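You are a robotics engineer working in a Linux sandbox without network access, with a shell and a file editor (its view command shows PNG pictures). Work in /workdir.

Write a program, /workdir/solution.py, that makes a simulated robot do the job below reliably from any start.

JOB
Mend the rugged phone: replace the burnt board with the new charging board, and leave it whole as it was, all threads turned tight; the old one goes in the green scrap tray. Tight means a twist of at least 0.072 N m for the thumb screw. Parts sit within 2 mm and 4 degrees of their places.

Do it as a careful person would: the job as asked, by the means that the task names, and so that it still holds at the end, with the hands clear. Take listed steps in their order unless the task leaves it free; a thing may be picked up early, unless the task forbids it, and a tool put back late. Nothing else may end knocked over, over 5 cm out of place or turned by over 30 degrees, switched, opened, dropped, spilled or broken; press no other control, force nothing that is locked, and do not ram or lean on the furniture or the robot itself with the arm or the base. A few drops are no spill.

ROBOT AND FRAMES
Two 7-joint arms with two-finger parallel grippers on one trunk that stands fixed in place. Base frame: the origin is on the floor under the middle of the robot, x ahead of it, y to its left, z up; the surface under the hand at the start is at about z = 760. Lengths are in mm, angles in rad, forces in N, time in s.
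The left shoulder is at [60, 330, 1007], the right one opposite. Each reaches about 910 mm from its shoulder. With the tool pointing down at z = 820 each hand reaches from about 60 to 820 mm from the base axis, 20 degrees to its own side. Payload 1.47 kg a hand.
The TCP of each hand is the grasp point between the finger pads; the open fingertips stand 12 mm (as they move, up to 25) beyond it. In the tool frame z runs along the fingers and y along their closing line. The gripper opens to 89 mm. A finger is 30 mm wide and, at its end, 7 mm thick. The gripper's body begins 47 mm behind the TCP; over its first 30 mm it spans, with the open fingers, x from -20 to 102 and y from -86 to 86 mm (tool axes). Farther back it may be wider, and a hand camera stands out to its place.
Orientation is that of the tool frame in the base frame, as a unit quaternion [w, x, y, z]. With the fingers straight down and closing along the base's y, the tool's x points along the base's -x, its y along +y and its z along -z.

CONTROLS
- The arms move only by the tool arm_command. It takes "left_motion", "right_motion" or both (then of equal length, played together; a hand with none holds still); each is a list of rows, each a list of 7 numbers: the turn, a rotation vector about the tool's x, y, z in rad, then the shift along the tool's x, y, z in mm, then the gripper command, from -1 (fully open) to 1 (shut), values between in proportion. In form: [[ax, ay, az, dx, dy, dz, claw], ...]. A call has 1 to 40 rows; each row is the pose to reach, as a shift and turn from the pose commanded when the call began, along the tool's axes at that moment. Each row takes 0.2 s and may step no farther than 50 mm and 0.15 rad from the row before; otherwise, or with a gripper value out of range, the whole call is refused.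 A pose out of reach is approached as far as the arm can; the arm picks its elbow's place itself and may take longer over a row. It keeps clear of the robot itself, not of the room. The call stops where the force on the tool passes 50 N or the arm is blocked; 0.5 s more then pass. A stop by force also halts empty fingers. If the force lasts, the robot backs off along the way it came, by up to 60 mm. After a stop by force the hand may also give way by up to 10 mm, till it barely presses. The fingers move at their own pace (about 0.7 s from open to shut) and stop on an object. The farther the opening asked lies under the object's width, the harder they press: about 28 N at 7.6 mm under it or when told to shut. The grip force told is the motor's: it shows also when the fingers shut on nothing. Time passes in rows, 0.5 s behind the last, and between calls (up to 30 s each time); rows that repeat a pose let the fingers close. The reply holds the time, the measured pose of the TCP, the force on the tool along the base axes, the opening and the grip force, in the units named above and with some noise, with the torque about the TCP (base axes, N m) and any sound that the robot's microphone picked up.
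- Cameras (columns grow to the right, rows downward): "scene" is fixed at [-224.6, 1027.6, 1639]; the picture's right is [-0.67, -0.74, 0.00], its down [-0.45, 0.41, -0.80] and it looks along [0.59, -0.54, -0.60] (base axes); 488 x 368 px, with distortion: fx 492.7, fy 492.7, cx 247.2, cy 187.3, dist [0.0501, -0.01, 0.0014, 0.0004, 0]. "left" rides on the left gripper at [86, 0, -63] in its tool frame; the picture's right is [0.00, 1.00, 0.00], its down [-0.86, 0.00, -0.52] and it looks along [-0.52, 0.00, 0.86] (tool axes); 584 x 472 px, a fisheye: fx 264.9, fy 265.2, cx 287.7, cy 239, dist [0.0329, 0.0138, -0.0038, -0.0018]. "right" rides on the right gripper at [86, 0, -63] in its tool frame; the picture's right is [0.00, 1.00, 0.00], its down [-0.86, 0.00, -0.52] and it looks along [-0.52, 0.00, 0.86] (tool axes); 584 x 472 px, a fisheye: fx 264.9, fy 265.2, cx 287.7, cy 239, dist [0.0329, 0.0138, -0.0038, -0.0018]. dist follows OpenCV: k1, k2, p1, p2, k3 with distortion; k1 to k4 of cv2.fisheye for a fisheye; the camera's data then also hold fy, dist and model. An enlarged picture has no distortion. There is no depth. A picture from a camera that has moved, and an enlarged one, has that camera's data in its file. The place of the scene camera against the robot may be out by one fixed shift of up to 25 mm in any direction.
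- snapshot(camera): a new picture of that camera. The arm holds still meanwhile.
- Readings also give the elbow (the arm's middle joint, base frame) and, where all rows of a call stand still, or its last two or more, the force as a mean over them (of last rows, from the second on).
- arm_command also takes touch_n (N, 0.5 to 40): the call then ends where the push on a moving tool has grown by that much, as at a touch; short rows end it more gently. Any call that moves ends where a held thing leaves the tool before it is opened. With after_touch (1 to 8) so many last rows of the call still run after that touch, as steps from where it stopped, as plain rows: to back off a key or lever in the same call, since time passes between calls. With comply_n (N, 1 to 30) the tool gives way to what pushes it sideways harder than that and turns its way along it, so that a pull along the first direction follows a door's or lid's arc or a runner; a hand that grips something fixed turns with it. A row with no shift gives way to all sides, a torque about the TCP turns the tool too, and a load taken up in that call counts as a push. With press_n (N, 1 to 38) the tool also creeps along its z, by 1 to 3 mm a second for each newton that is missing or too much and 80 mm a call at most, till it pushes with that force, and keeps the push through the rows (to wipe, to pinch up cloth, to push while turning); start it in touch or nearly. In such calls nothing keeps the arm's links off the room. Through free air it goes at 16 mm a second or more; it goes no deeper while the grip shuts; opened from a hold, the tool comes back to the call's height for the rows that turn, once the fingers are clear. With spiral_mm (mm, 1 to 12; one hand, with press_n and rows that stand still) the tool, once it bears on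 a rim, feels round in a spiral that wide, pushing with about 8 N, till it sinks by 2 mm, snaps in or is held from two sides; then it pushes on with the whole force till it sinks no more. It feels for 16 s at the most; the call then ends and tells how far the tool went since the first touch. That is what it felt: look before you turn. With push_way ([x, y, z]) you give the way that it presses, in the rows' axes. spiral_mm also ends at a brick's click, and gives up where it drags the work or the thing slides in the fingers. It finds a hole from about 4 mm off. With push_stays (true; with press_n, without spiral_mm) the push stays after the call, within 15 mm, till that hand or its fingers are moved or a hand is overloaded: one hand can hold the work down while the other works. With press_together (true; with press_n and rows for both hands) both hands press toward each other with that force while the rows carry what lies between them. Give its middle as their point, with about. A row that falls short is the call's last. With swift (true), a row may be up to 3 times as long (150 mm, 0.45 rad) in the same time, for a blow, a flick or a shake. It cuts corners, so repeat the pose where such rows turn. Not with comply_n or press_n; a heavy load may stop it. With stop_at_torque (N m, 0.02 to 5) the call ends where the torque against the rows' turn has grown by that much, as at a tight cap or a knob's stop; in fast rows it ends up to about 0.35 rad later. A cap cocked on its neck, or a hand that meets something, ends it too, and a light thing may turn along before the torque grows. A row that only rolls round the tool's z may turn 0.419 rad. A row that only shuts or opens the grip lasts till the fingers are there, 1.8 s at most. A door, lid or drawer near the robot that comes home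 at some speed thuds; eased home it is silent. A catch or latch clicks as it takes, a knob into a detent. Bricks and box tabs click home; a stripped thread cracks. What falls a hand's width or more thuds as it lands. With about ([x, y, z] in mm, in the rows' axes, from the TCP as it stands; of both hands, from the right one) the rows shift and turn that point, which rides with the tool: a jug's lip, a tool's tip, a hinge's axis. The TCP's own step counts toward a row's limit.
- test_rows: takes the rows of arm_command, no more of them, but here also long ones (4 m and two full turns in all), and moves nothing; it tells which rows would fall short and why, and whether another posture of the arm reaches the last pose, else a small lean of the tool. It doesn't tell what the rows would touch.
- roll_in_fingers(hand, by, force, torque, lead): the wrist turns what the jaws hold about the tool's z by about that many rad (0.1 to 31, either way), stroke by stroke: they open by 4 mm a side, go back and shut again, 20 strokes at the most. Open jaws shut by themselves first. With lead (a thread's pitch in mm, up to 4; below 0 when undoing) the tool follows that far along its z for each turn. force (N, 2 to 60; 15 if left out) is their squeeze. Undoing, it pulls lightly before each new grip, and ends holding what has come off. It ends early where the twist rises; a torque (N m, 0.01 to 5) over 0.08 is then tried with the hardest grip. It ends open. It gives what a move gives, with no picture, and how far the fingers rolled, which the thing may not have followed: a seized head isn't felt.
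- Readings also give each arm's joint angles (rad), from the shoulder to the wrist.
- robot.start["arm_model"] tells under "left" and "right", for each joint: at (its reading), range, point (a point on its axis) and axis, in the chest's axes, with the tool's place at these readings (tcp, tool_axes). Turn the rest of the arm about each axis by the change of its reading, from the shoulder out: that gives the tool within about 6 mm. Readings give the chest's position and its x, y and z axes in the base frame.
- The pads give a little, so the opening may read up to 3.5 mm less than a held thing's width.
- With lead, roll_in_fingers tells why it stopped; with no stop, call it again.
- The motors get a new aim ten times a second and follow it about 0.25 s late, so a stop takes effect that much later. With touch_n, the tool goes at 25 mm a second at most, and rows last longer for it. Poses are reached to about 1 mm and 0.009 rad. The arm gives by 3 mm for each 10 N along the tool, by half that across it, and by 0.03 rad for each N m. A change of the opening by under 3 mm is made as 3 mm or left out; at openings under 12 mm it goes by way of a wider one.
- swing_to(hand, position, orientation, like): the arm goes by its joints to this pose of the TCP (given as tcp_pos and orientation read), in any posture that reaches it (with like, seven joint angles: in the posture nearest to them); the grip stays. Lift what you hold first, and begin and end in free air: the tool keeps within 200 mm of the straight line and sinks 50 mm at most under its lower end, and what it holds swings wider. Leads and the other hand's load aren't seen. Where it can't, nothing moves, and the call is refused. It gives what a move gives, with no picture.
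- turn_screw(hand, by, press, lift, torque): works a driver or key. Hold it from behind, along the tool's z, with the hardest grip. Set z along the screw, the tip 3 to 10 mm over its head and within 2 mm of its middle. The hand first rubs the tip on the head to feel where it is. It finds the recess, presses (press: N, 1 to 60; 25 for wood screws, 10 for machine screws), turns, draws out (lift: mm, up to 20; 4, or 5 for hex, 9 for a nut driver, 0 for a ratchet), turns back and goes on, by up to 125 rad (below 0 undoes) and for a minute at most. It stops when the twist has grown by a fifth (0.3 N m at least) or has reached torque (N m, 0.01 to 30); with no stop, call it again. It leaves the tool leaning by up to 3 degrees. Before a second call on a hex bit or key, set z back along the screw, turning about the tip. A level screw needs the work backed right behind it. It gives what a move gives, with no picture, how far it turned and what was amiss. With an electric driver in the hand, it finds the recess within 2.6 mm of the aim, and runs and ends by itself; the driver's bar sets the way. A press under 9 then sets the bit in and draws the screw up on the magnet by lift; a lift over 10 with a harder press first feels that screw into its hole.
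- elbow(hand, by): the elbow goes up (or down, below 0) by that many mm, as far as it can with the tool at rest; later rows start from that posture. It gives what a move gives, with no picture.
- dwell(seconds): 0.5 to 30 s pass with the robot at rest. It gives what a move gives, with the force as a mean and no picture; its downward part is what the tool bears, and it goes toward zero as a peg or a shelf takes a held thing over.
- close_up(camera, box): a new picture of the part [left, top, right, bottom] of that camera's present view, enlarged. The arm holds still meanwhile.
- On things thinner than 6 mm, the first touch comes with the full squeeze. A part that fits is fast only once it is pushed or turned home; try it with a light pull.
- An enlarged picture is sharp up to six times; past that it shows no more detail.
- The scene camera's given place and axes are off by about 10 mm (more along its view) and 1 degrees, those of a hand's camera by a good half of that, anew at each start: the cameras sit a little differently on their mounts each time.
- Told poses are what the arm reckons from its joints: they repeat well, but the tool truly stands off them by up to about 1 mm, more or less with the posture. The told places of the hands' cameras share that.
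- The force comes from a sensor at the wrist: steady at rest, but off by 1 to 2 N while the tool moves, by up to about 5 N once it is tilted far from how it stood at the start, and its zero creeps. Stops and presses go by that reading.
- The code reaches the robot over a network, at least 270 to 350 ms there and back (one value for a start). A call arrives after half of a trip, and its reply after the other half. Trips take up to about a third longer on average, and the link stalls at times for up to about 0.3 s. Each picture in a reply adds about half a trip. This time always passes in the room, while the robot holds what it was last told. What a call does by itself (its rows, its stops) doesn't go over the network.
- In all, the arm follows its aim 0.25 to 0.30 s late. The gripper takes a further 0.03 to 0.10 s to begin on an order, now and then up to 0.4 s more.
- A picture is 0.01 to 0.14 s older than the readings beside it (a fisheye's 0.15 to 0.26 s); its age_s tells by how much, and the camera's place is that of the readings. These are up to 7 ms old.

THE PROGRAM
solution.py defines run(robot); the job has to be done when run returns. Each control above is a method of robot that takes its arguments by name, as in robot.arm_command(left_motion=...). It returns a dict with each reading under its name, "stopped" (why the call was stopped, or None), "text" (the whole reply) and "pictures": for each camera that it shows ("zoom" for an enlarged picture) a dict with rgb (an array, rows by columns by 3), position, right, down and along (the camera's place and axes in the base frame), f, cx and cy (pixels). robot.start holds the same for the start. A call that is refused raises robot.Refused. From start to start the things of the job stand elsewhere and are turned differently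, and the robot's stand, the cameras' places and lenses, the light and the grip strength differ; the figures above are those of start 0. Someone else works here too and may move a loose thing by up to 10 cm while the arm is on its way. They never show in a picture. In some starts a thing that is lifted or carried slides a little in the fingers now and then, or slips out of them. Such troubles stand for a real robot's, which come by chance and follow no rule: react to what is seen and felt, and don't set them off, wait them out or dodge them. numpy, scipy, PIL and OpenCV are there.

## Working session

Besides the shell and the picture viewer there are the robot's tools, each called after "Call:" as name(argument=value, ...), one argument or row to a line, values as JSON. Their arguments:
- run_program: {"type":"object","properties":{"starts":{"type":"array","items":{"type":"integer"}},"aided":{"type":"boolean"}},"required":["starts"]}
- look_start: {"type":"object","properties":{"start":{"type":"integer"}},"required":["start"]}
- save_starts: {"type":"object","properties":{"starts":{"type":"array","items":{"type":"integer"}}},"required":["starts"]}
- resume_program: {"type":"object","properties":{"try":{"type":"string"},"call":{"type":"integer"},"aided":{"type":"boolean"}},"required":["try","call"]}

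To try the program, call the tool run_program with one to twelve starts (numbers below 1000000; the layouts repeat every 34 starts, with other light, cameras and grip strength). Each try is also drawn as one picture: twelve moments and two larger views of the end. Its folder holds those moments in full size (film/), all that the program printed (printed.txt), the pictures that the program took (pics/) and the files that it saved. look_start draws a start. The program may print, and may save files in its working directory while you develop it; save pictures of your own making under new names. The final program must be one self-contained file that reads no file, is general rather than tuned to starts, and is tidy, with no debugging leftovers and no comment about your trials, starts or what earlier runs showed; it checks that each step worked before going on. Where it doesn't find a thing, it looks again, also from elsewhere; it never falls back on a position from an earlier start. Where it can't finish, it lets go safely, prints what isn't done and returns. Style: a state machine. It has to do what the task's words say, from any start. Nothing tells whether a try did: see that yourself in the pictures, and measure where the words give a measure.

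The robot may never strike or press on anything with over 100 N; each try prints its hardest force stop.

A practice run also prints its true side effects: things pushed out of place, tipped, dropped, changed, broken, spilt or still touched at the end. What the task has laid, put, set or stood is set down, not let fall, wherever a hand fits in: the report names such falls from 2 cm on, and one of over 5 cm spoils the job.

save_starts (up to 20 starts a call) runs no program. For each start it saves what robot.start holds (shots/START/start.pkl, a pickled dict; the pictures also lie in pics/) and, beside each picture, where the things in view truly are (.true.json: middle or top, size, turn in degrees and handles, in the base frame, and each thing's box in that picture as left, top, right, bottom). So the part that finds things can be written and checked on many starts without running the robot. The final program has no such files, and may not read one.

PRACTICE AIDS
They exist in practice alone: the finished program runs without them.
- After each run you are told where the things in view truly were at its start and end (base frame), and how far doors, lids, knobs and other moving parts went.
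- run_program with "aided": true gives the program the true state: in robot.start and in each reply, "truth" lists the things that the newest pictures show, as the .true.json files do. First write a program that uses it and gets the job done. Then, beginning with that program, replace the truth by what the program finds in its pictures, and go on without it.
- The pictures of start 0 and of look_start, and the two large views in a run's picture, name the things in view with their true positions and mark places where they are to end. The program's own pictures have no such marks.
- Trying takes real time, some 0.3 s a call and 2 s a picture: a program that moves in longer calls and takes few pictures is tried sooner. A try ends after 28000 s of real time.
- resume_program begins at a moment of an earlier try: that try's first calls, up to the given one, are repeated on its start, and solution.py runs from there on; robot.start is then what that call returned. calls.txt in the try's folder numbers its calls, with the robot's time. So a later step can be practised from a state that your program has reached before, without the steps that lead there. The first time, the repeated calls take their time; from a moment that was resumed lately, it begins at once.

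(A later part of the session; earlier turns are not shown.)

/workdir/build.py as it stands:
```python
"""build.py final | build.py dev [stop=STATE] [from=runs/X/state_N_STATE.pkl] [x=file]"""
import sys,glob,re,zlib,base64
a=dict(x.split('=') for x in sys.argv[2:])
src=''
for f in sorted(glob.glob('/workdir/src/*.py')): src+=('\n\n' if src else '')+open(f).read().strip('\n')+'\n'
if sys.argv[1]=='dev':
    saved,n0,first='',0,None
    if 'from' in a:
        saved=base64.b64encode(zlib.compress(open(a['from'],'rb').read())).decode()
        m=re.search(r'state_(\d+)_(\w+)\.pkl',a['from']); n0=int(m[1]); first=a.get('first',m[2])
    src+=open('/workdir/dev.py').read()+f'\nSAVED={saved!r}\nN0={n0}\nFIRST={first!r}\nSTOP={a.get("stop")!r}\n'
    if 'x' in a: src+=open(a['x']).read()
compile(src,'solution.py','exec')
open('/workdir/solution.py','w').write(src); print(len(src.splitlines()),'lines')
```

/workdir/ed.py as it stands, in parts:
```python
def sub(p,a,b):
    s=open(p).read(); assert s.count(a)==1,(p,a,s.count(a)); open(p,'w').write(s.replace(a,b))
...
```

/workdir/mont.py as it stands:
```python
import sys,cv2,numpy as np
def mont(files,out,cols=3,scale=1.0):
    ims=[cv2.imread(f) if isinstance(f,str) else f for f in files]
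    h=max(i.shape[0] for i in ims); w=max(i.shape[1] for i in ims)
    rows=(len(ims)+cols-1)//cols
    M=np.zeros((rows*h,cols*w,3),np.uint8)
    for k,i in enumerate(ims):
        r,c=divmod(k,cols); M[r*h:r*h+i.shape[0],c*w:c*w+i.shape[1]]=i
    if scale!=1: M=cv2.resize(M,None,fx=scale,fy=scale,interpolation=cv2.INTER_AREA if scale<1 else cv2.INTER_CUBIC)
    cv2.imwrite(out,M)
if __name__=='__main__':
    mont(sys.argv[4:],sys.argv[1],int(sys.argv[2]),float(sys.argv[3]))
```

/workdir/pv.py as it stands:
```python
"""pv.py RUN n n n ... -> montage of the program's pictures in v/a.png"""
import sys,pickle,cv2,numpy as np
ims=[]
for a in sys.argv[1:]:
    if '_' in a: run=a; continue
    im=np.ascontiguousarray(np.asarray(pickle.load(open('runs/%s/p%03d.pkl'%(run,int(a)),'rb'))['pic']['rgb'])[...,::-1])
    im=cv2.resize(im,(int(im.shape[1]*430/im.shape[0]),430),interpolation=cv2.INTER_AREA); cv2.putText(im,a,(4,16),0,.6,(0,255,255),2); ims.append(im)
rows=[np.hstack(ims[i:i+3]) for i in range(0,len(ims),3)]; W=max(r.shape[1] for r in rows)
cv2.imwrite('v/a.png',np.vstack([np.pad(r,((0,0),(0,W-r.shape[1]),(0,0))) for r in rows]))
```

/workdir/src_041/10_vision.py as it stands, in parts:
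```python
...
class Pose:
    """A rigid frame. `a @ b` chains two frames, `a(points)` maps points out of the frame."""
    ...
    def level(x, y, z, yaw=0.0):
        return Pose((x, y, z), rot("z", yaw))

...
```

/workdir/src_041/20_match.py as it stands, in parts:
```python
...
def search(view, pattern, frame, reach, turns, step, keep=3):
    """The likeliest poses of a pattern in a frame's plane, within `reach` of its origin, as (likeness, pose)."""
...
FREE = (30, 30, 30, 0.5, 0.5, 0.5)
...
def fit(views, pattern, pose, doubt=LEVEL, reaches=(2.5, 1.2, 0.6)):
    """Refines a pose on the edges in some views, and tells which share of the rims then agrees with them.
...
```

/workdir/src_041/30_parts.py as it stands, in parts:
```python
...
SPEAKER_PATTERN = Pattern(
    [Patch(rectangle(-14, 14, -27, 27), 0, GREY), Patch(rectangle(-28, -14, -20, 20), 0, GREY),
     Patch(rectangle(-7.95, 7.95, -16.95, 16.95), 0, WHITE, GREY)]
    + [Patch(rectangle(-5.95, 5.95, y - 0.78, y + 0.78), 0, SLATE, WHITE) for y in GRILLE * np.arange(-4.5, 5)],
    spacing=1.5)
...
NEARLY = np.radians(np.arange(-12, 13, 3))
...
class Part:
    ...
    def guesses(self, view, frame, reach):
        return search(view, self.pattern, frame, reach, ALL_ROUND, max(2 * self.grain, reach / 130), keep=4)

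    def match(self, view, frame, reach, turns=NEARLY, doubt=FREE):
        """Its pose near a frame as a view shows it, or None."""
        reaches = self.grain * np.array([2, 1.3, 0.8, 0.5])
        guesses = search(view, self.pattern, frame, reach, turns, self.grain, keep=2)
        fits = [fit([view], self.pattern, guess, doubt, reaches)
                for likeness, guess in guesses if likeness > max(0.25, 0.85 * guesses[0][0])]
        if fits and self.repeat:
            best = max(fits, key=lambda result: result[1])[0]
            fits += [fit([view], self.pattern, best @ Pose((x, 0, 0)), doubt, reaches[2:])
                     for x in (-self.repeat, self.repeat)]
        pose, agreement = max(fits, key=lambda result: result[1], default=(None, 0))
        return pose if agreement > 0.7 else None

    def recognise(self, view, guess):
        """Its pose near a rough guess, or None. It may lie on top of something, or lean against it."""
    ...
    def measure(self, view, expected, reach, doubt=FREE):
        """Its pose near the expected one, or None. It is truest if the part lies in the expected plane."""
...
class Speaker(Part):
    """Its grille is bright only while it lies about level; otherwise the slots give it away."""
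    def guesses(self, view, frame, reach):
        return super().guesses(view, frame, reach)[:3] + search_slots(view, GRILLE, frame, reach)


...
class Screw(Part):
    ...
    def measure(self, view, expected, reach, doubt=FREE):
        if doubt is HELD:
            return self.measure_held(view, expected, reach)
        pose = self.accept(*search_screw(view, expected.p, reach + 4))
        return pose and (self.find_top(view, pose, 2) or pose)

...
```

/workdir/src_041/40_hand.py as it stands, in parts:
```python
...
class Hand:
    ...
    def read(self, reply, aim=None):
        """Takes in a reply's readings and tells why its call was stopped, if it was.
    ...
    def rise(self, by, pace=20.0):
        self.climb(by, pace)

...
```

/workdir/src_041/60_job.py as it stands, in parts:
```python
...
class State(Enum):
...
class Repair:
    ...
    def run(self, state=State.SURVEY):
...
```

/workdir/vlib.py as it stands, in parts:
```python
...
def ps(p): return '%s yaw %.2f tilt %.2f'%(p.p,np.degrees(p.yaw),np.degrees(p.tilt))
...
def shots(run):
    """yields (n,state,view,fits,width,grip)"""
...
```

```bash
cd /workdir; head -90 runs/042_start159/log.txt | cut -c1-200
```

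```text
STATE SPEAKER_IN after call 220
  #221 t463 r 2r[ -0.    -0.    -0.    33.21  -0.36 -31.79  -0.24]  -> [541.7, -325.4, 862.6] F[0.1, 0.4, -0.1] Mz 0.01 w54.8/0 j7 -1.72  
      TRUE phone holder [539.0, -305.0, 769.0] -81.0 0
      TRUE rugged phone [539.0, -305.0, 783.0] -81.0 0
      TRUE charging board [548.0, -360.0, 784.0] -81.0 0
      TRUE speaker box [534.0, -411.0, 777.0] -73.0 50
      TRUE thick battery [470.0, -136.0, 764.0] -90.0 0
      TRUE back shell [539.0, -506.0, 774.0] 154.0 1
      TRUE thumb screw [635.0, -190.0, 768.0] 165.0 0
      TRUE thumb screw [643.0, -254.0, 768.0] 161.0 0
      TRUE burnt board [510.0, 57.0, 767.0] -180.0 0
      TRUE screw dish [715.0, -375.0, 767.0] -90.0 0
      TRUE rugged phone leaflet [613.0, 437.0, 893.0] -107.0 0
      TRUE scrap tray [516.0, 58.0, 772.0] -109.0 0
  #222 t465 r 2r[ 0.    0.    0.    0.    0.    0.   -0.24]  -> [541.7, -325.4, 862.5] F[0.15, 0.39, -0.16] Mz 0.01 w54.8/0 j7 -1.72  
  #223 close_up [222, 24, 360, 162]
  #224 close_up [258, 286, 318, 346]
      fit [ 539.52 -305.23  794.99] yaw -81.05 tilt 0.00 1.00
  #225 t467 r 1r[  0.     0.     0.   -32.86   0.47 -19.99  -0.44]  -> [547.6, -357.6, 883.2] F[-0.1, 0.5, -0.2] Mz 0.01 w64.0/0 j7 -1.79  
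  #226 t469 r 2r[ 0.    0.    0.    0.    0.    0.   -0.44]  -> [547.6, -357.6, 883.2] F[-0.02, 0.54, -0.21] Mz 0.01 w64.0/0 j7 -1.79  
  #227 close_up [205, 163, 371, 330]
  #228 close_up [168, 88, 408, 327]
  #229 close_up [164, 151, 309, 296]
      fit [ 513.51 -355.65  802.85] yaw 13.39 tilt 11.24 0.09
      fit [ 512.55 -369.29  778.86] yaw 10.35 tilt 6.54 0.08
      fit [ 512.03 -359.49  794.88] yaw 22.61 tilt 29.41 0.16
      fit [ 515.55 -351.76  807.45] yaw 9.04 tilt 17.60 0.16
      fit [ 515.57 -352.04  807.37] yaw 9.11 tilt 16.04 0.15
      fit [ 515.38 -357.13  804.27] yaw 10.32 tilt 17.71 0.17
      fit [ 516.17 -352.37  810.65] yaw 14.20 tilt 31.38 0.15
      fit [ 516.53 -353.33  810.37] yaw 7.10 tilt 28.43 0.14
  #230 close_up [166, 159, 308, 302]
      fit [ 510.94 -378.98  763.93] yaw 18.46 tilt 27.87 0.10
      fit [ 510.94 -363.35  789.08] yaw 13.35 tilt 10.42 0.12
      fit [ 503.48 -369.56  781.15] yaw 11.04 tilt 26.30 0.10
      fit [ 503.11 -371.35  778.85] yaw 10.48 tilt 25.46 0.11
      fit [ 511.71 -361.65  792.13] yaw 19.59 tilt 23.99 0.12
      fit [ 511.43 -356.8   793.56] yaw 18.90 tilt 24.46 0.12
      fit [ 502.82 -370.66  778.54] yaw 15.49 tilt 22.79 0.12
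      fit [ 504.33 -367.65  783.19] yaw 5.57 tilt 22.93 0.18
  #231 close_up [266, 179, 404, 317]
      fit [ 580.97 -358.42  799.98] yaw -165.62 tilt 30.94 0.18
      fit [ 579.71 -355.19  802.53] yaw -165.54 tilt 30.88 0.19
      fit [ 585.18 -367.31  784.44] yaw -174.74 tilt 27.98 0.09
      fit [ 584.11 -364.11  790.12] yaw -170.65 tilt 29.21 0.11
      fit [ 599.44 -380.74  772.49] yaw -175.77 tilt 12.49 0.23
      fit [ 599.98 -379.85  768.63] yaw 179.71 tilt 23.38 0.15
  #232 close_up [201, 127, 356, 282]
  #233 close_up [163, 164, 304, 305]
      fit [ 520.72 -377.22  780.91] yaw 97.30 tilt 6.04 0.22
      fit [ 520.42 -377.73  778.21] yaw 97.02 tilt 12.73 0.20
      fit [ 520.72 -377.21  780.92] yaw 97.32 tilt 6.06 0.21
      fit [ 520.24 -377.97  782.45] yaw 97.64 tilt 8.84 0.19
  #234 t490 r 3r[  -0.     -0.      0.      0.08   -0.11 -109.86   -0.44]  -> [547.4, -357.5, 992.8] F[0.2, 0.6, -0.6] Mz 0.01 w64.0/0 j7 -1.79  
  #235 t491 r 2r[ 0.    0.    0.    0.    0.    0.   -0.44]  -> [547.6, -357.5, 992.9] F[0.15, 0.56, -0.36] Mz 0.00 w64.0/0 j7 -1.79  
  #236 close_up [139, 5, 438, 305]
  #237 close_up [188, 0, 297, 108]
      fit [ 482.41 -231.63  790.94] yaw 6.60 tilt 12.32 0.21
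      fit [ 481.92 -234.12  785.82] yaw 7.35 tilt 9.16 0.22
      fit [ 485.07 -233.82  804.74] yaw 9.72 tilt 18.53 0.20
      fit [ 481.93 -234.12  785.84] yaw 7.34 tilt 9.17 0.22
      fit [ 481.92 -234.12  785.83] yaw 7.32 tilt 9.21 0.22
      fit [ 481.93 -234.12  785.85] yaw 7.34 tilt 9.18 0.22
      fit [ 481.92 -234.11  785.8 ] yaw 7.27 tilt 9.27 0.22
      fit [ 482.4  -231.62  790.89] yaw 6.60 tilt 12.29 0.21
  #238 close_up [214, 168, 305, 259]
      fit [ 522.73 -404.98  787.08] yaw 106.61 tilt 4.22 0.21
      fit [ 525.89 -403.61  787.88] yaw 105.59 tilt 5.27 0.22
      fit [ 531.22 -389.69  814.16] yaw 108.08 tilt 6.85 0.25
      fit [ 531.59 -392.36  808.49] yaw 107.38 tilt 4.42 0.25
      fit [ 528.97 -402.72  787.72] yaw 106.49 tilt 4.48 0.22
      fit [ 523.85 -415.44  764.94] yaw 107.25 tilt 6.47 0.22
      fit [ 521.31 -391.35  817.17] yaw 125.31 tilt 29.19 0.25
      fit [ 531.19 -389.82  813.92] yaw 108.25 tilt 6.81 0.25
  #239 close_up [196, 11, 304, 119]
      fit [ 483.54 -240.98  789.2 ] yaw 7.56 tilt 11.20 0.25
      fit [ 484.04 -244.16  789.2 ] yaw 7.67 tilt 11.18 0.25
      fit [ 484.77 -253.31  785.12] yaw 7.83 tilt 9.10 0.25
      fit [ 484.02 -244.15  789.08] yaw 7.65 tilt 11.15 0.24
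      fit [ 482.7  -250.6   774.78] yaw 10.22 tilt 14.39 0.25
      fit [ 480.48 -240.64  771.46] yaw 10.15 tilt 22.76 0.23
      fit [ 483.18 -253.38  783.54] yaw 5.07 tilt 27.61 0.23
      fit [ 483.63 -241.05  789.62] yaw 7.96 tilt 11.14 0.24
  #240 close_up [379, 91, 473, 185]
  #241 close_up [203, 7, 312, 116]
      fit [ 504.17 -243.01  800.19] yaw 96.43 tilt 24.14 0.13
      fit [ 508.15 -246.83  823.56] yaw 94.43 tilt 34.51 0.14
      fit [ 506.21 -244.01  807.63] yaw 94.57 tilt 29.12 0.15
      fit [ 501.45 -241.68  799.45] yaw 102.97 tilt 21.57 0.24
      fit [ 507.17 -246.26  812.24] yaw 101.30 tilt 35.03 0.18
```

```bash
cd /workdir; grep -v "fit .* 0\.[0-5][0-9]$" runs/042_start159/log.txt | sed -n 28,120p | cut -c1-200
```

```text
  #234 t490 r 3r[  -0.     -0.      0.      0.08   -0.11 -109.86   -0.44]  -> [547.4, -357.5, 992.8] F[0.2, 0.6, -0.6] Mz 0.01 w64.0/0 j7 -1.79  
  #235 t491 r 2r[ 0.    0.    0.    0.    0.    0.   -0.44]  -> [547.6, -357.5, 992.9] F[0.15, 0.56, -0.36] Mz 0.00 w64.0/0 j7 -1.79  
  #236 close_up [139, 5, 438, 305]
  #237 close_up [188, 0, 297, 108]
  #238 close_up [214, 168, 305, 259]
  #239 close_up [196, 11, 304, 119]
  #240 close_up [379, 91, 473, 185]
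  #241 close_up [203, 7, 312, 116]
  #242 t512 r 3r[ -0.    -0.     0.     0.03  -0.03 -99.98  -0.44]  -> [547.3, -357.5, 1092.2] F[0.2, 0.5, -0.6] Mz 0.01 w64.0/0 j7 -1.78  
  #243 t514 r 2r[ 0.    0.    0.    0.    0.    0.   -0.44]  -> [547.4, -357.5, 1092.7] F[0.01, 0.57, -0.29] Mz 0.00 w64.0/0 j7 -1.78  
  #244 close_up [115, 0, 462, 346]
  #245 close_up [221, 33, 300, 112]
  #246 close_up [279, 137, 350, 208]
  #247 close_up [226, 121, 299, 194]
  #248 close_up [419, 39, 490, 110]
  #249 close_up [420, 55, 491, 125]
  #250 t538 r 16r[-0.38  0.32  1.69 -8.78 40.71 86.92  0.73]  -> [589.3, -359.2, 1006.4] F[0.0, 0.5, 0.0] Mz -0.04 w12.0/0 j7 -0.11  
      JOINTS [-0.093, -0.105, 0.028, 2.208, 0.061, 0.597, -0.11] [82.0, -331.0, 1304.0]
  #251 t540 r 2r[0.   0.   0.   0.   0.   0.   0.73]  -> [589.2, -359.3, 1006.1] F[0.04, 0.49, -0.11] Mz -0.03 w12.0/0 j7 -0.11  
  #252 close_up [131, 98, 443, 411]
  #253 close_up [138, 226, 218, 306]
  #254 close_up [247, 276, 329, 359]
  #255 close_up [156, 291, 229, 364]
  #256 close_up [293, 252, 375, 334]
  #257 close_up [171, 128, 256, 213]
  #258 close_up [134, 0, 446, 312]
  #259 close_up [261, 205, 348, 292]
  #260 close_up [270, 119, 357, 206]
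  #261 close_up [224, 178, 312, 266]
  #262 close_up [345, 6, 416, 78]
  #263 close_up [321, 40, 399, 118]
  #264 t589 r 5r[ -0.    -0.     0.    -0.28 190.19  -0.16   0.73]  -> [589.7, -549.6, 1006.1] F[0.4, 0.5, -0.3] Mz -0.04 w12.0/0 j7 -0.65  
      TRUE battery charger [840.0, -640.0, 787.0] -93.0 0
  #265 t590 r 2r[0.   0.   0.   0.   0.   0.   0.73]  -> [589.3, -549.9, 1006.3] F[0.03, 0.42, -0.03] Mz -0.05 w12.0/0 j7 -0.65  
  #266 close_up [131, 99, 443, 411]
  #267 close_up [379, 121, 458, 200]
  #268 close_up [125, 129, 207, 210]
  #269 close_up [376, 102, 453, 179]
  #270 close_up [152, 257, 229, 333]
      fit [ 537.59 -421.06  775.08] yaw 114.90 tilt 17.86 0.99
      fit [ 534.8  -422.35  775.88] yaw 115.12 tilt 18.26 0.88
  #271 t612 r 19r[   0.71   -0.53   -1.92 -112.86 -132.35  127.11   -0.44]  -> [540.9, -417.5, 842.7] F[0.2, 0.5, 0.0] Mz 0.05 w64.0/0 j7 -2.10  
      JOINTS [-0.106, 0.431, -0.031, 1.806, -0.098, 1.199, -2.101] [229.1, -350.0, 1250.7]
  #272 t613 r 2r[ 0.    0.    0.    0.    0.    0.   -0.44]  -> [541.1, -417.7, 843.1] F[0.15, 0.5, -0.08] Mz 0.05 w64.0/0 j7 -2.10  
  #273 close_up [239, 174, 401, 337]
  #274 close_up [186, 97, 469, 380]
  #275 close_up [218, 139, 403, 325]
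  #276 close_up [226, 140, 413, 328]
  #277 close_up [210, 139, 393, 322]
  #278 close_up [215, 68, 421, 273]
  #279 close_up [303, 143, 498, 338]
SETBACK Setback the speaker is not in sight
STATE SPEAKER_IN after call 279
  #280 t629 r 1r[-0.    0.   -0.    0.03  0.1  -0.02 -0.44]  -> [541.1, -417.7, 843.1] F[0.2, 0.5, 0.0] Mz 0.04 w64.0/0 j7 -2.10  
  #281 t630 r 2r[ 0.    0.    0.    0.    0.    0.   -0.44]  -> [541.1, -417.7, 843.1] F[0.11, 0.44, -0.12] Mz 0.04 w64.0/0 j7 -2.10  
  #282 close_up [239, 174, 401, 337]
  #283 close_up [186, 97, 470, 380]
  #284 close_up [216, 138, 402, 324]
  #285 close_up [226, 140, 414, 328]
  #286 close_up [209, 138, 392, 321]
  #287 close_up [215, 68, 421, 273]
  #288 close_up [303, 143, 498, 338]
  #289 t650 r 3r[  -0.      0.     -0.     -0.07    0.09 -109.96   -0.44]  -> [574.3, -411.2, 947.4] F[-0.2, 0.5, -0.7] Mz 0.04 w64.0/0 j7 -2.12  
  #290 t651 r 2r[ 0.    0.    0.    0.    0.    0.   -0.44]  -> [574.3, -411.1, 947.7] F[-0.27, 0.65, -0.32] Mz 0.06 w64.0/0 j7 -2.12  
  #291 close_up [160, 5, 491, 336]
  #292 close_up [248, 73, 366, 191]
  #293 close_up [244, 118, 355, 230]
  #294 close_up [327, 104, 449, 226]
  #295 close_up [252, 137, 362, 247]
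  #296 close_up [184, 179, 272, 268]
  #297 t674 r 3r[  -0.     -0.      0.      0.17    0.01 -100.02   -0.44]  -> [605.1, -405.0, 1041.8] F[-0.3, 0.6, -0.7] Mz 0.05 w64.0/0 j7 -2.13  
  #298 t675 r 2r[ 0.    0.    0.    0.    0.    0.   -0.44]  -> [604.8, -405.1, 1042.3] F[-0.13, 0.6, -0.41] Mz 0.05 w64.0/0 j7 -2.13  
  #299 close_up [142, 0, 514, 372]
  #300 close_up [361, 0, 453, 91]
  #301 close_up [315, 99, 403, 187]
  #302 close_up [259, 78, 343, 162]
  #303 close_up [497, 75, 584, 162]
  #304 close_up [309, 0, 400, 90]
  #305 t700 r 18r[ -0.71   0.53   1.92 -52.01 -81.09  59.77   0.73]  -> [539.4, -489.8, 1006.5] F[0.0, 0.7, 0.0] Mz -0.07 w11.6/0 j7 -0.52  
      JOINTS [-0.264, -0.175, -0.099, 2.267, 0.234, 0.642, -0.522] [59.0, -334.7, 1305.1]
  #306 t702 r 2r[0.   0.   0.   0.   0.   0.   0.73]  -> [539.4, -489.3, 1006.2] F[0.13, 0.3, -0.02] Mz -0.04 w11.6/0 j7 -0.52  
  #307 close_up [131, 100, 443, 412]
  #308 close_up [154, 236, 234, 317]
  #309 close_up [143, 176, 227, 260]
  #310 close_up [146, 291, 216, 362]
  #311 close_up [190, 213, 275, 298]
      fit [ 537.49 -421.11  775.41] yaw 107.57 tilt 49.05 0.98
      fit [ 537.6  -420.93  777.71] yaw 108.93 tilt 40.19 0.82
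  #312 t726 r 18r[  1.13   0.29  -1.5  -69.58 -58.6  150.23  -0.44]  -> [540.3, -431.6, 840.9] F[0.3, 0.8, -0.3] Mz 0.07 w63.6/0 j7 -2.62  
      JOINTS [-0.321, 0.705, -0.216, 1.532, 0.674, 1.646, -2.62] [274.0, -412.8, 1196.8]
  #313 t727 r 2r[ 0.    0.    0.    0.    0.    0.   -0.44]  -> [540.0, -431.2, 840.5] F[0.08, 0.95, -0.5] Mz 0.08 w63.6/0 j7 -2.62  
  #314 close_up [210, 251, 364, 405]
  #315 close_up [153, 197, 420, 463]
```

```bash
cd /workdir; python3 pv.py 042_start159 270 273 311 314; grep -c "" runs/042_start159/log.txt; grep "fit .* \(0\.[7-9][0-9]\|1.00\)$\|SETBACK" runs/042_start159/log.txt | cut -c1-120
```

```text
2056
      fit [ 539.52 -305.23  794.99] yaw -81.05 tilt 0.00 1.00
      fit [ 537.59 -421.06  775.08] yaw 114.90 tilt 17.86 0.99
      fit [ 534.8  -422.35  775.88] yaw 115.12 tilt 18.26 0.88
SETBACK Setback the speaker is not in sight
      fit [ 537.49 -421.11  775.41] yaw 107.57 tilt 49.05 0.98
      fit [ 537.6  -420.93  777.71] yaw 108.93 tilt 40.19 0.82
SETBACK Setback the speaker is not in sight
      fit [ 537.85 -420.05  774.88] yaw 107.24 tilt 11.62 0.91
      fit [ 540.92 -419.17  775.1 ] yaw 106.47 tilt 11.70 0.83
      fit [ 538.34 -420.71  776.88] yaw 108.34 tilt 49.18 0.97
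      fit [ 547.66 -419.86  790.35] yaw 113.00 tilt 44.11 0.80
SETBACK Setback the speaker is not in sight
      fit [ 537.98 -420.19  775.14] yaw 106.51 tilt 12.45 0.91
      fit [ 534.92 -421.12  775.06] yaw 106.78 tilt 12.41 0.82
      fit [ 537.79 -420.59  775.02] yaw 126.23 tilt 40.99 0.83
SETBACK Setback the speaker is not in sight
      fit [ 537.51 -420.88  775.08] yaw 114.94 tilt 18.02 0.98
      fit [ 537.51 -420.88  775.08] yaw 114.94 tilt 18.02 0.98
SETBACK Setback the speaker is not in sight
      fit [ 537.51 -421.19  775.23] yaw 107.58 tilt 48.96 0.98
      fit [ 534.46 -422.14  775.22] yaw 107.62 tilt 48.99 0.87
SETBACK Setback the speaker is not in sight
      fit [ 537.9  -420.24  775.21] yaw 107.16 tilt 11.95 0.91
      fit [ 540.91 -419.16  774.81] yaw 106.70 tilt 11.79 0.83
      fit [ 538.57 -420.72  777.07] yaw 108.39 tilt 49.17 0.93
      fit [ 547.95 -419.87  790.75] yaw 113.06 tilt 44.10 0.81
SETBACK Setback the speaker is not in sight
      fit [ 538.12 -420.06  774.95] yaw 106.79 tilt 11.93 0.91
      fit [ 535.15 -421.24  774.97] yaw 107.37 tilt 48.90 0.87
      fit [ 537.43 -420.42  775.22] yaw 126.06 tilt 40.75 0.85
      fit [ 534.73 -421.42  776.71] yaw 126.35 tilt 41.39 0.82
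SETBACK Setback the speaker is not in sight
      fit [ 537.69 -421.24  775.28] yaw 115.02 tilt 18.22 0.98
      fit [ 534.89 -422.51  776.04] yaw 115.23 tilt 18.68 0.88
SETBACK Setback the speaker is not in sight
      fit [ 537.45 -421.12  775.72] yaw 107.55 tilt 49.06 0.96
SETBACK Setback the speaker is not in sight
```

View /workdir/v/a.png

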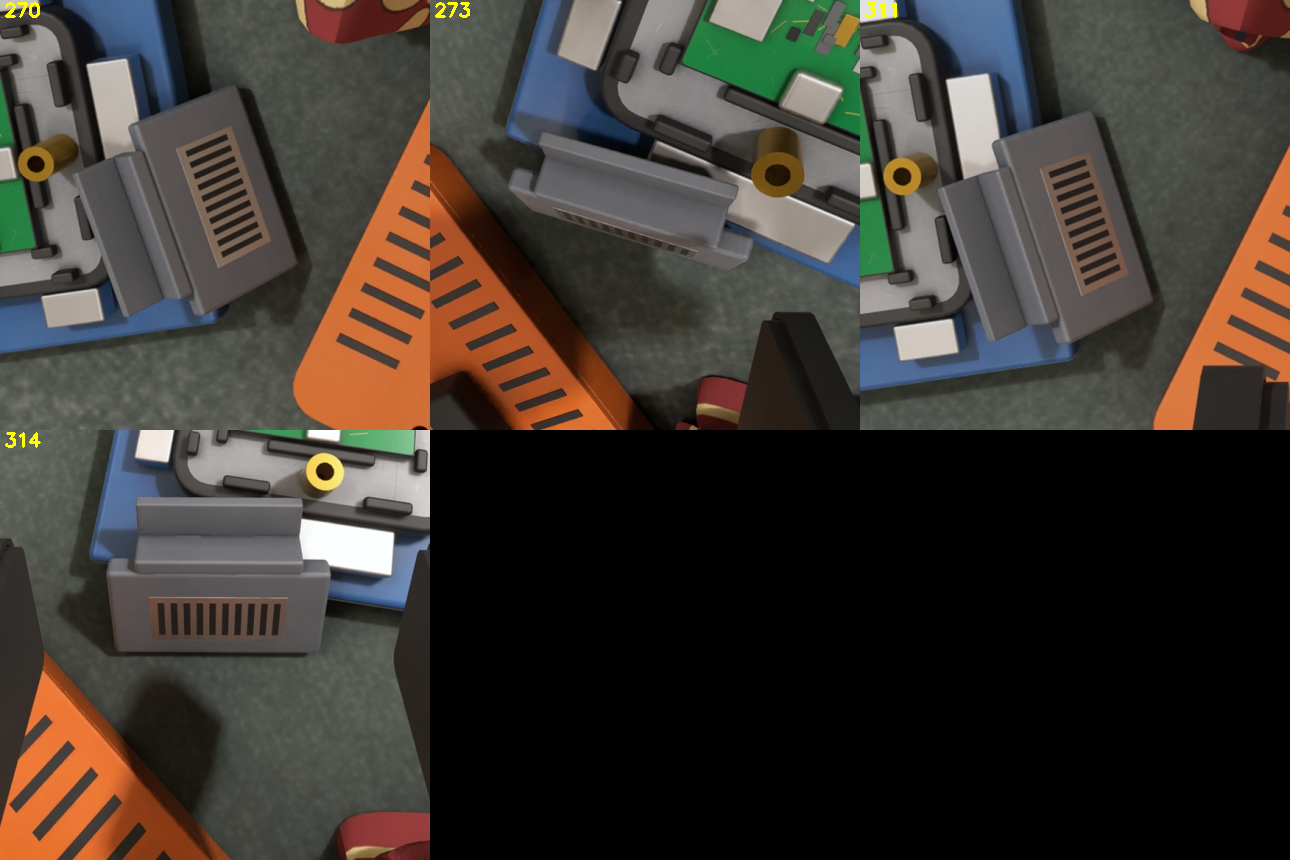

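```bash
cd /workdir; sed -n 1,86p src/20_match.py; cat vlib.py | head -60; sed -n 80,135p dev.py
```

```text
# ---------------------------------------------------------------- matching patterns to pictures

class Patch:
    """A flat, evenly coloured area of a part. With `against`, its rim serves for exact fits."""

    def __init__(self, outline, z, colour, against=None):
        self.outline, self.z = np.asarray(outline, float), z
        self.colour = None if colour is None else np.array(colour, float)
        self.against = against


class Pattern:
    """What a part looks like from above, in its own frame."""

    def __init__(self, patches, spacing):
        self.patches = patches
        points, normals, weights = [], [], []
        for patch in patches:
            if patch.against is None:
                continue
            weight = patch.colour - patch.against
            for a, b in zip(patch.outline, np.roll(patch.outline, -1, axis=0)):
                length = np.linalg.norm(b - a)
                count = max(1, int(length / spacing))
                for k in range(count):
                    points.append([*(a + (b - a) * (k + 1) / (count + 1)), patch.z])
                    normals.append([(b[1] - a[1]) / length, (a[0] - b[0]) / length, 0])
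                    weights.append(weight / np.linalg.norm(weight))
        self.points, self.normals, self.weights = map(np.array, (points, normals, weights))
        self.radius = max(np.linalg.norm(patch.outline, axis=1).max() for patch in patches)

    def paint(self, yaw, step):
        """The pattern as a small picture and the mask of its known cells."""
        fine, half = 3, int(self.radius / step) + 2
        size = 2 * half + 1
        canvas = np.zeros((size * fine, size * fine, 4), np.float32)
        for patch in self.patches:
            cells = (patch.outline @ rot("z", yaw)[:2, :2].T / step + half + 0.5) * fine - 0.5
            value = (0, 0, 0, 0) if patch.colour is None else (*patch.colour, 1)
            cv2.fillPoly(canvas, [np.round(cells * 16).astype(np.int32)], value, shift=4)
        canvas = cv2.resize(canvas, (size, size), interpolation=cv2.INTER_AREA)
        cover = cv2.GaussianBlur(canvas, (0, 0), 0.7)
        return cover[..., :3] / np.maximum(cover[..., 3:], 1e-3), (canvas[..., 3] > 0.9).astype(np.float32)


def search(view, pattern, frame, reach, turns, step, keep=3):
    """The likeliest poses of a pattern in a frame's plane, within `reach` of its origin, as (likeness, pose)."""
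    half = reach + pattern.radius + 3 * step
    plan = view.plan(frame, half, half, step)
    image = plan.rgb - plan.rgb.mean()
    squares = (image ** 2).sum(2)
    best, best_turn = -1.0, 0.0
    for turn in turns:
        colours, mask = pattern.paint(turn, step)
        cells = mask.sum()
        template = (colours - (colours * mask[..., None]).sum() / (3 * cells)) * mask[..., None]
        product = cv2.matchTemplate(image, template.astype(np.float32), cv2.TM_CCORR)
        total = cv2.matchTemplate(image.sum(2), mask, cv2.TM_CCORR)
        spread = cv2.matchTemplate(squares, mask, cv2.TM_CCORR) - total ** 2 / (3 * cells)
        likeness = product / np.sqrt((np.maximum(spread, 0) + 200 * cells) * (template ** 2).sum())
        best_turn = np.where(likeness > best, turn, best_turn)
        best = np.maximum(best, likeness)
    rim = (image.shape[0] - best.shape[0]) // 2
    best = np.where(plan.seen[rim:-rim, rim:-rim], best, -1)
    return [(likeness, Pose(plan.point(np.add(cell, rim))[0], frame.R @ rot("z", best_turn[cell[::-1]])))
            for likeness, cell in peaks(best, keep, max(2, 0.12 * reach / step))]


def search_disc(view, radius, frame, reach, step=0.15):
    """The likeliest pose of a mirroring disc, as (likeness, pose). Only its rim and its evenness tell."""
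    blur, cells = 0.2 / step, radius / step
    plan = view.plan(frame, reach + radius + 2, reach + radius + 2, step)
    down, across = np.gradient(cv2.GaussianBlur(np.log(plan.rgb + 30), (0, 0), blur), axis=(0, 1))

    def strength(slope):
        size = blur * np.linalg.norm(slope, axis=2)
        return size / (size + 0.04)

    rim = np.mean([ndimage.shift(strength(x * across + y * down), (-y * cells, -x * cells), order=1)
                   for x, y in disc(0, 0, 1, 32)], axis=0)
    inner = cv2.getStructuringElement(cv2.MORPH_ELLIPSE, (2 * int(cells - 3.5 * blur) + 1,) * 2)
    likeness = rim - cv2.filter2D(strength(np.hypot(across, down)), -1, inner / inner.sum())
    likeness[~plan.seen | (np.linalg.norm(plan.points - frame.p, axis=2) > reach)] = -1
    _, best, _, cell = cv2.minMaxLoc(likeness)
    return best, Pose(plan.point(cell)[0], frame.R)

import numpy as np, cv2, pickle, glob, sys, time
from scipy.spatial.transform import Rotation
from scipy.optimize import least_squares
from scipy import ndimage
from mont import mont
for f in sorted(glob.glob('/workdir/src/[0-8]*.py')): exec(compile(open(f).read(),f,'exec'))
def load(f): return pickle.load(open(f,'rb'))['pic']
def grid(plan,every=10):
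    im=np.ascontiguousarray(np.clip(plan.rgb,0,255).astype(np.uint8)[...,::-1]); ov=im.copy()
    hx,hy=plan.middle*plan.step
    for x in range(-int(hx//every)*every,int(hx)+1,every):
        c=int(round(x/plan.step+plan.middle[0])); cv2.line(ov,(c,0),(c,im.shape[0]),(255,255,0),1); cv2.putText(im,str(x),(c+2,12),0,.4,(0,255,255),1)
    for y in range(-int(hy//every)*every,int(hy)+1,every):
        c=int(round(y/plan.step+plan.middle[1])); cv2.line(ov,(0,c),(im.shape[1],c),(255,255,0),1); cv2.putText(im,str(y),(2,c-2),0,.4,(0,255,255),1)
    return cv2.addWeighted(im,.7,ov,.3,0)
np.set_printoptions(precision=2,suppress=True,linewidth=160)
def Rq(q): return Rotation.from_quat([q[1],q[2],q[3],q[0]]).as_matrix()
NOM=Pose((86,0,-63),np.column_stack([[0,1,0],[-.8549,0,-.5188],[-.5188,0,.8549]]))
def lv(f,h=None,mount=None,w=88.8):
    v=View(load(f),mount,None,w); v.tool=v.told@NOM.inv(); return v
def ps(p): return '%s yaw %.2f tilt %.2f'%(p.p,np.degrees(p.yaw),np.degrees(p.tilt))
def six(m): return '%s %s'%(m.p,np.degrees(Rotation.from_matrix(m.R).as_rotvec()))
def overlay(v,pat,pose):
    im=np.ascontiguousarray(np.clip(v.rgb,0,255).astype(np.uint8)[...,::-1])
    e=Edges(v,pat,pose,0.6); ok=np.zeros(len(pat.points),bool); ok[np.where(e.used)[0]]=np.abs(e.misses(pose))<np.maximum(.3,.8/e.scale)
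    for p,vis,o in zip(v.project(pose(pat.points)),e.visible,ok):
        cv2.circle(im,(int(p[0]),int(p[1])),1,(0,255,0) if o else (0,0,255) if vis else (255,128,0),-1)
    return im
import re
def mounts(run):
    d=pickle.load(open(sorted(glob.glob(f'runs/{run}/state_*.pkl'))[-1],'rb'))
    return {h:(Pose(*d[h]['mount'][1:]),Pose(*d[h]['eye'][1:])) for h in('left','right')}
def shots(run):
    """yields (n,state,view,fits,width,grip)"""
    M=mounts(run); L=open(f'runs/{run}/log.txt').read().split('\n'); state=''; w={}; out=[]
    for l in L:
        if l.startswith('STATE'): state=l.split()[1]
        m=re.match(r'\s+#(\d+) t(\d+) (\w) .* w([\d.]+)/(\d+)',l)
        if m: w[m[3]]=(float(m[4]),int(m[5]))
        m=re.match(r'\s+#(\d+) (close_up|snapshot)',l)
        if m: out.append([int(m[1]),state,dict(w),[]])
        m=re.match(r'\s+fit \[(.*?)\] yaw (\S+) tilt (\S+) (\S+)',l)
        if m and out: out[-1][3].append((Pose.level(*map(float,m[1].split()),np.radians(float(m[2]))),float(m[3]),float(m[4])))
    for n,state,w,fits in out:
        def mk(n=n,w=w):
            d=pickle.load(open(f'runs/{run}/p{n:03d}.pkl','rb')); h=d['hand']
            v=View(d['pic'],M[h][0],None,w.get(h[0],(88,0))[0]); v.tool=v.told@M[h][1].inv(); v.hand=h; return v
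        yield n,state,mk,fits,w.get('r',(88,0))
    job.overviews = [View({**p, 'rgb': cv2.imdecode(np.frombuffer(p['rgb'], np.uint8), 1)}, job.right.mount, Pose(*t[1:]), w) for p, t, w in job.overviews]
    if job.phone.pose: job.old_board.grip = job.new_board.grip = job.board_grip()
    for h in (job.left, job.right):
        if h.load: h.held_by = h.load.grip if h is job.right else board_side_grip(.5)
def _trace(cls, name, show):
    f = getattr(cls, name)
    def g(*a, **k):
        r = f(*a, **k); log('   ', name, show(r, *a, **k)); return r
    setattr(cls, name, g)
_fit = fit
def fit(views, pattern, pose, *a, **k):
    r = _fit(views, pattern, pose, *a, **k); log('      fit', ps(r[0]), '%.2f' % r[1]); return r
_sd = search_disc
def search_disc(*a, **k):
    r = _sd(*a, **k); log('      disc %.2f %s' % (r[0], r[1].p)); return r
_ss = search_screw
def search_screw(*a, **k):
    r = _ss(*a, **k); log('      screw %.2f tilt %.2f %s' % (r[0], r[1].tilt, ps(r[2]))); return r
_sm = solve_mount
def solve_mount(*a):
    r = _sm(*a); log('    mount', six(r[0]), 'pose', ps(r[1]), '%.2f' % r[2]); return r
_lost = [0]
def run(robot):
    spy = Spy(robot)
    if SAVED:
        import zlib, base64
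        d = _pk.loads(zlib.decompress(base64.b64decode(SAVED)))
        st = dict(robot.start); st['pictures'] = {}
        for h in ('left', 'right'):
            st['pictures'][h] = dict(rgb=np.zeros((472, 584, 3), np.uint8), position=[0, 0, 0], right=[1, 0, 0], down=[0, 1, 0], along=[0, 0, 1])
            for k, v in (('_orientation', [0, 0, 1, 0]), ('_tcp_pos', [0, 0, 0]), ('_width', 0), ('_ft_force', [0, 0, 0]), ('_moment', [0, 0, 0]), ('_joint angles', [0] * 7)): st.setdefault(h + k, v)
        spy.start = st
    job = Repair(spy)
    if SAVED: _load(job, d); _fix(job)
    step = job.step
    def traced(state):
        log('STATE', state.name, 'after call', spy.n)
        _pk.dump(_dump(job), open('state_%03d_%s.pkl' % (spy.n, state.name), 'wb'))
        if state.name == STOP: return State.DONE
        try: return step(state)
        except Exception as e:
            log('SETBACK', type(e).__name__, e)
            _lost[0] += 'nowhere' in str(e)
            if _lost[0] >= 2: print('DEV ABORT', e); return State.DONE
            if not isinstance(e, Setback): log(_tb.format_exc())
            raise
    job.step = traced
    if 'experiment' in globals(): return experiment(job, spy)
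    job.run(*([State[FIRST]] if FIRST else []))
```

```bash
cd /workdir; cat > t64.py <<'EOF'
from vlib import *
sp=Speaker("speaker", SPEAKER_PATTERN, 0.5, (30, 27), 12.0, two_way=True); sp.pose=Pose.level(0,0,0,-1.4)
S={n:mk for n,st,mk,f,w in shots('042_start159')}
L=open('runs/042_start159/log.txt').read().split('\n')
last=None; prev=None
for i,l in enumerate(L):
    m=re.match(r'\s+#(\d+) close_up',l)
    if m: last=int(m[1])
    m=re.match(r'\s+fit \[(.*?)\] yaw (\S+) tilt (\S+) (\S+)',l)
    if m and float(m[4])>.9 and float(m[3])>45 and last!=prev:
        prev=last
        v=S[last](); p=np.array(m[1].split(),float)
        q=sp.recognise(v,Pose.level(*p[:2],780,np.radians(110)))
        print(last,q and ps(q))
        if not q: continue
        n=min(k for k in S if k>last); w=S[n]()
        g=search(w,sp.pattern,q,8,NEARLY,.5,keep=2); print('  ',n,[(round(a,2),ps(b)) for a,b in g])
        for r in ([2,1.3,.8,.5],[4,2,1.3,.8,.5]):
            f=fit([w],sp.pattern,q,FREE,.5*np.array(r)); print('   fit',ps(f[0]),round(f[1],2))
        f=fit([w],sp.pattern,g[0][1],FREE,.5*np.array([2,1.3,.8,.5])); print('   fit from guess',ps(f[0]),round(f[1],2))
EOF
python3 t64.py
```

```text
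311 [ 537.49 -421.11  775.41] yaw -72.43 tilt 49.05
   314 [(0.13, '[ 531.57 -422.27  776.14] yaw -72.43 tilt 49.05'), (0.13, '[ 537.77 -420.34  776.17] yaw -72.43 tilt 49.05')]
   fit [ 537.76 -420.27  774.83] yaw -72.67 tilt 48.78 0.78
   fit [ 537.76 -420.27  774.83] yaw -72.67 tilt 48.78 0.78
   fit from guess [ 531.67 -422.17  774.75] yaw -72.63 tilt 48.75 0.65
360 [ 538.33 -420.71  776.87] yaw -71.67 tilt 49.18
   363 [(0.12, '[ 534.79 -421.12  777.57] yaw -71.67 tilt 49.18'), (0.12, '[ 537.65 -420.23  777.62] yaw -71.67 tilt 49.18')]
   fit [ 537.8  -420.11  774.8 ] yaw -72.68 tilt 48.75 0.79
   fit [ 537.8  -420.11  774.8 ] yaw -72.68 tilt 48.75 0.79
   fit from guess [ 534.75 -421.06  774.74] yaw -72.69 tilt 48.74 0.74
507 [ 537.51 -421.19  775.23] yaw -72.42 tilt 48.96
   510 [(0.15, '[ 531.49 -422.04  776.34] yaw -72.42 tilt 48.96'), (0.14, '[ 537.69 -420.11  776.36] yaw -72.42 tilt 48.96')]
   fit [ 537.61 -420.16  774.77] yaw -72.68 tilt 48.83 0.79
   fit [ 538.03 -421.49  773.45] yaw -72.90 tilt 33.06 0.78
   fit from guess [ 531.52 -422.06  774.7 ] yaw -72.64 tilt 48.82 0.65
556 [ 538.57 -420.72  777.06] yaw -71.62 tilt 49.17
   559 [(0.15, '[ 537.88 -420.25  777.81] yaw -71.62 tilt 49.17'), (0.15, '[ 531.68 -422.17  777.7 ] yaw -71.62 tilt 49.17')]
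   fit [ 537.94 -420.26  774.82] yaw -72.69 tilt 48.83 0.77
   fit [ 537.94 -420.26  774.82] yaw -72.69 tilt 48.83 0.77
   fit from guess [ 537.94 -420.26  774.82] yaw -72.69 tilt 48.83 0.77
703 [ 537.45 -421.12  775.72] yaw -72.45 tilt 49.06
   706 [(0.08, '[ 537.63 -420.03  776.86] yaw -72.45 tilt 49.06'), (0.07, '[ 531.42 -421.97  776.83] yaw -72.45 tilt 49.06')]
   fit [ 537.66 -420.09  775.2 ] yaw -72.65 tilt 48.68 0.77
   fit [ 537.66 -420.09  775.2 ] yaw -72.65 tilt 48.68 0.77
   fit from guess [ 537.66 -420.09  775.2 ] yaw -72.65 tilt 48.69 0.77
```

```bash
cd /workdir; cat > e1.py <<'EOF'
from ed import *
sub(P, '''        fits = [fit([view], self.pattern, guess, doubt, reaches)
                for likeness, guess in guesses if likeness > max(0.25, 0.85 * guesses[0][0])]
        if fits and self.repeat:
''', '''        likely = [guess for likeness, guess in guesses if likeness > max(0.25, 0.85 * guesses[0][0])]
        fits = [fit([view], self.pattern, guess, doubt, reaches) for guess in likely or [frame]]
        if self.repeat:
''')
sub(P, '''max(fits, key=lambda result: result[1], default=(None, 0))''', '''max(fits, key=lambda result: result[1])''')
EOF
python3 e1.py; grep -n "^def fit" -A42 src/20_match.py; grep -n "^class Edges" -A50 src/20_match.py
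cat > t65.py <<'EOF'
from vlib import *
sp=Speaker("speaker", SPEAKER_PATTERN, 0.5, (30, 27), 12.0, two_way=True); sp.pose=Pose.level(0,0,0,-1.4)
S={n:mk for n,st,mk,f,w in shots('042_start159')}
q=sp.recognise(S[311](),Pose.level(537.5,-421,780,np.radians(110))); print(ps(q))
r=sp.measure(S[314](),q,8); print(ps(r))
open('xsp.py','w').write(f'''
def experiment(job, spy):
    job.speaker.pose = Pose({q.p.tolist()}, {q.R.tolist()}); job.phone_measured = True
    step = job.step
    def limited(state):
        return State.DONE if spy.n > N0 + 70 else step(state)
    job.step = limited
    job.right.rise(60)
    job.run(State.SPEAKER_IN)
''')
EOF
python3 t65.py
```

```text
211:def fit(views, pattern, pose, doubt=LEVEL, reaches=(2.5, 1.2, 0.6)):
212-    """Refines a pose on the edges in some views, and tells which share of the rims then agrees with them.
213-
214-    `doubt` is how far each of the pose's six numbers may be off.
215-    """
216-    doubt, six = np.array(doubt, float), np.zeros(6)
217-    for reach in reaches:
218-        edges = [Edges(view, pattern, pose.nudged(six * doubt), reach) for view in views]
219-
220-        def errors(x):
221-            trial = pose.nudged(x * doubt)
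222-            return np.concatenate([robust(e.misses(trial), 0.25 * reach) for e in edges] + [x])
223-
224-        six = least_squares(errors, six, x_scale="jac", max_nfev=25).x
225-    pose = pose.nudged(six * doubt)
226-    expected = max(sum(e.visible.sum() for e in edges), 0.27 * len(pattern.points))
227-    return pose, sum(e.hits(pose) for e in edges) / expected
228-
229-
230-def solve_mount(sightings, pattern, pose, pose_doubt):
231-    """How a hand's camera truly sits, and where the pattern is, from (view, fitted pose) pairs."""
232-    doubt = np.r_[[6, 6, 6, 0.012, 0.012, 0.012], pose_doubt]
233-    edges = [Edges(view, pattern, seen, 0.6) for view, seen in sightings]
234-    targets = [view.camera.inv()(seen(pattern.points[::12])) for view, seen in sightings]
235-
236-    def unpack(x):
237-        x = x * doubt
238-        return Pose(x[:3], rotvec(x[3:6])), pose.nudged(x[6:])
239-
240-    def rough(x):
241-        mount, trial = unpack(x)
242-        return np.concatenate([((view.told @ mount).inv()(trial(pattern.points[::12])) - target).ravel()
243-                               for (view, _), target in zip(sightings, targets)] + [x])
244-
245-    def exact(x):
246-        mount, trial = unpack(x)
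247-        return np.concatenate([robust(e.misses(trial, e.view.told @ mount), 0.4) for e in edges] + [x])
248-
249-    x = least_squares(exact, least_squares(rough, np.zeros(12)).x, x_scale="jac", max_nfev=40).x
250-    mount, pose = unpack(x)
251-    return mount, pose, max(np.median(np.abs(e.misses(pose, e.view.told @ mount))) for e in edges)
158:class Edges:
159-    """Where a pattern's rims truly lie in a view, sought within `reach` mm of where a pose puts them."""
160-
161-    def __init__(self, view, pattern, pose, reach, camera=None):
162-        world = pose(pattern.points)
163-        normals = pattern.normals @ pose.R.T
164-        uv = view.project(world, camera)
165-        along = view.project(world + np.cross(pose.R[:, 2], normals), camera) - uv
166-        along /= np.linalg.norm(along, axis=1, keepdims=True) + 1e-9
167-        across = np.c_[-along[:, 1], along[:, 0]]
168-        scale = ((view.project(world + normals, camera) - uv) * across).sum(1)
169-        across *= np.sign(scale)[:, None]
170-        scale = np.maximum(np.abs(scale), 1e-3)
171-        span = int(2 * np.clip(reach * np.median(scale), 2, 40)) + 6
172-        offsets = 0.5 * np.arange(-span, span + 1)
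173-        profile = 0
174-        for side in (-1.0, 0.0, 1.0):
175-            at = (uv + side * along)[:, None] + offsets[:, None] * across[:, None]
176-            at = at.astype(np.float32)
177-            colours = cv2.remap(view.rgb, at[..., 0], at[..., 1], cv2.INTER_CUBIC)
178-            profile = profile + (colours * pattern.weights[:, None]).sum(2) / 3
179-        fall = -2 * ndimage.gaussian_filter1d(profile, 2.0, axis=1, order=1)
180-        rows = np.arange(len(uv))
181-        peak = 5 + np.argmax((fall * (1 - 0.4 * (offsets / offsets[-1]) ** 2))[:, 5:-5], axis=1)
182-        before, here, after = (fall[rows, peak + k] for k in (-1, 0, 1))
183-        shift = np.clip((after - before) / np.maximum(2 * (2 * here - before - after), 1e-6), -1, 1)
184-        self.visible = view.inside(uv, 4) & ~view.hidden(world)
185-        strong = (here > 3.0) & (here >= before - 0.05 * here) & (here >= after - 0.05 * here)
186-        self.used = self.visible & strong
187-        self.view, self.points = view, pattern.points[self.used]
188-        self.across, self.scale = across[self.used], scale[self.used]
189-        self.pixels = (uv + (offsets[peak] + 0.5 * shift)[:, None] * across)[self.used]
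190-
191-    def misses(self, pose, camera=None):
192-        """How far, in mm, each rim point lies from the edge found for it."""
193-        if not len(self.points):
194-            return np.zeros(0)
195-        return ((self.view.project(pose(self.points), camera) - self.pixels) * self.across).sum(1) / self.scale
196-
197-    def hits(self, pose):
198-        return (np.abs(self.misses(pose)) < np.maximum(0.3, 0.8 / self.scale)).sum()
199-
200-
201-def robust(misses, scale):
202-    return np.sign(misses) * np.sqrt(np.log1p((misses / scale) ** 2))
203-
204-
205-LEVEL = (30, 30, 0.01, 1e-4, 1e-4, 0.5)
206-FREE = (30, 30, 30, 0.5, 0.5, 0.5)
207-HELD = (30, 30, 30, 0.02, 0.5, 0.1)
208-FIXED = (0.01, 0.01, 0.01, 1e-4, 1e-4, 1e-4)
[ 537.49 -421.11  775.41] yaw -72.43 tilt 49.05
[ 537.76 -420.27  774.83] yaw -72.67 tilt 48.78
```

```bash
cd /workdir; python3 build.py dev from=runs/040_start159/state_220_SPEAKER_IN.pkl stop=BATTERY_IN x=xsp.py
```

```text
2034 lines
```

Call:
resume_program(
  try="040_start159",
  call=220,
  aided=true,
)

```text
start 159: the program ran to its end; ended at 806 s after 115 calls; force stops 0; side effects: none; picture: runs/043_start159/film.png
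truly, at the start (base frame, mm): phone holder middle [539.0, -305.0, 769.0], turned -81.0 degrees; rugged phone middle [539.0, -305.0, 783.0], turned -81.0 degrees; charging board middle [686.0, 88.0, 774.0], turned -85.0 degrees; back shell middle [539.0, -305.0, 794.0], turned -81.0 degrees; thumb screw middle [527.0, -229.0, 797.0], turned -81.0 degrees; thumb screw middle [551.0, -381.0, 797.0], turned -81.0 degrees; green scrap tray top [516.0, 58.0, 764.0], turned -109.0 degrees; scrap tray middle [516.0, 58.0, 772.0], turned -109.0 degrees; red cloth middle [609.0, -518.0, 786.0], its own corners [[618.0, -439.0, 762.0], [630.0, -522.0, 775.0], [559.0, -587.0, 760.0], [539.0, -621.0, 812.0]], 22% lying open; screw dish middle [715.0, -375.0, 767.0], turned -90.0 degrees; spare part tray middle [683.0, 52.0, 767.0], turned -85.0 degrees
truly, at the end (base frame, mm): phone holder middle [539.0, -305.0, 769.0], turned -81.0 degrees; rugged phone middle [539.0, -304.0, 783.0], turned -81.0 degrees; charging board middle [548.0, -355.0, 786.0], turned -81.0 degrees; speaker box middle [547.0, -351.0, 789.0], turned -81.0 degrees; thick battery middle [470.0, -136.0, 764.0], turned -90.0 degrees; back shell middle [529.0, -529.0, 774.0], turned 156.0 degrees; thumb screw middle [635.0, -190.0, 768.0], turned 165.0 degrees; thumb screw middle [643.0, -254.0, 768.0], turned 161.0 degrees; burnt board middle [510.0, 57.0, 767.0], turned -180.0 degrees; green scrap tray top [516.0, 58.0, 764.0], turned -109.0 degrees; rugged phone leaflet middle [613.0, 437.0, 893.0], turned -107.0 degrees; red cloth middle [608.0, -529.0, 774.0], its own corners [[622.0, -428.0, 780.0], [638.0, -522.0, 763.0], [560.0, -587.0, 760.0], [566.0, -619.0, 789.0]], 21% lying open
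truly, parts that move: temperature dial turns from 0 (shut) to 120 (open) degrees: 0 at the start, 0 to 0 on the way, 0 at the end; warming plate switch turns from -12 (shut) to 12 (open) degrees: -12 at the start, -12 to -12 on the way, -12 at the end; charger switch turns from -12 (shut) to 12 (open) degrees: -12 at the start, -12 to -12 on the way, -12 at the end
While fitting the speaker: the speaker lay too steep or too far off to be taken
While fitting the speaker: the speaker lay too steep or too far off to be taken
While fitting the speaker: the speaker does not sit in its place
The phone is mended.
```

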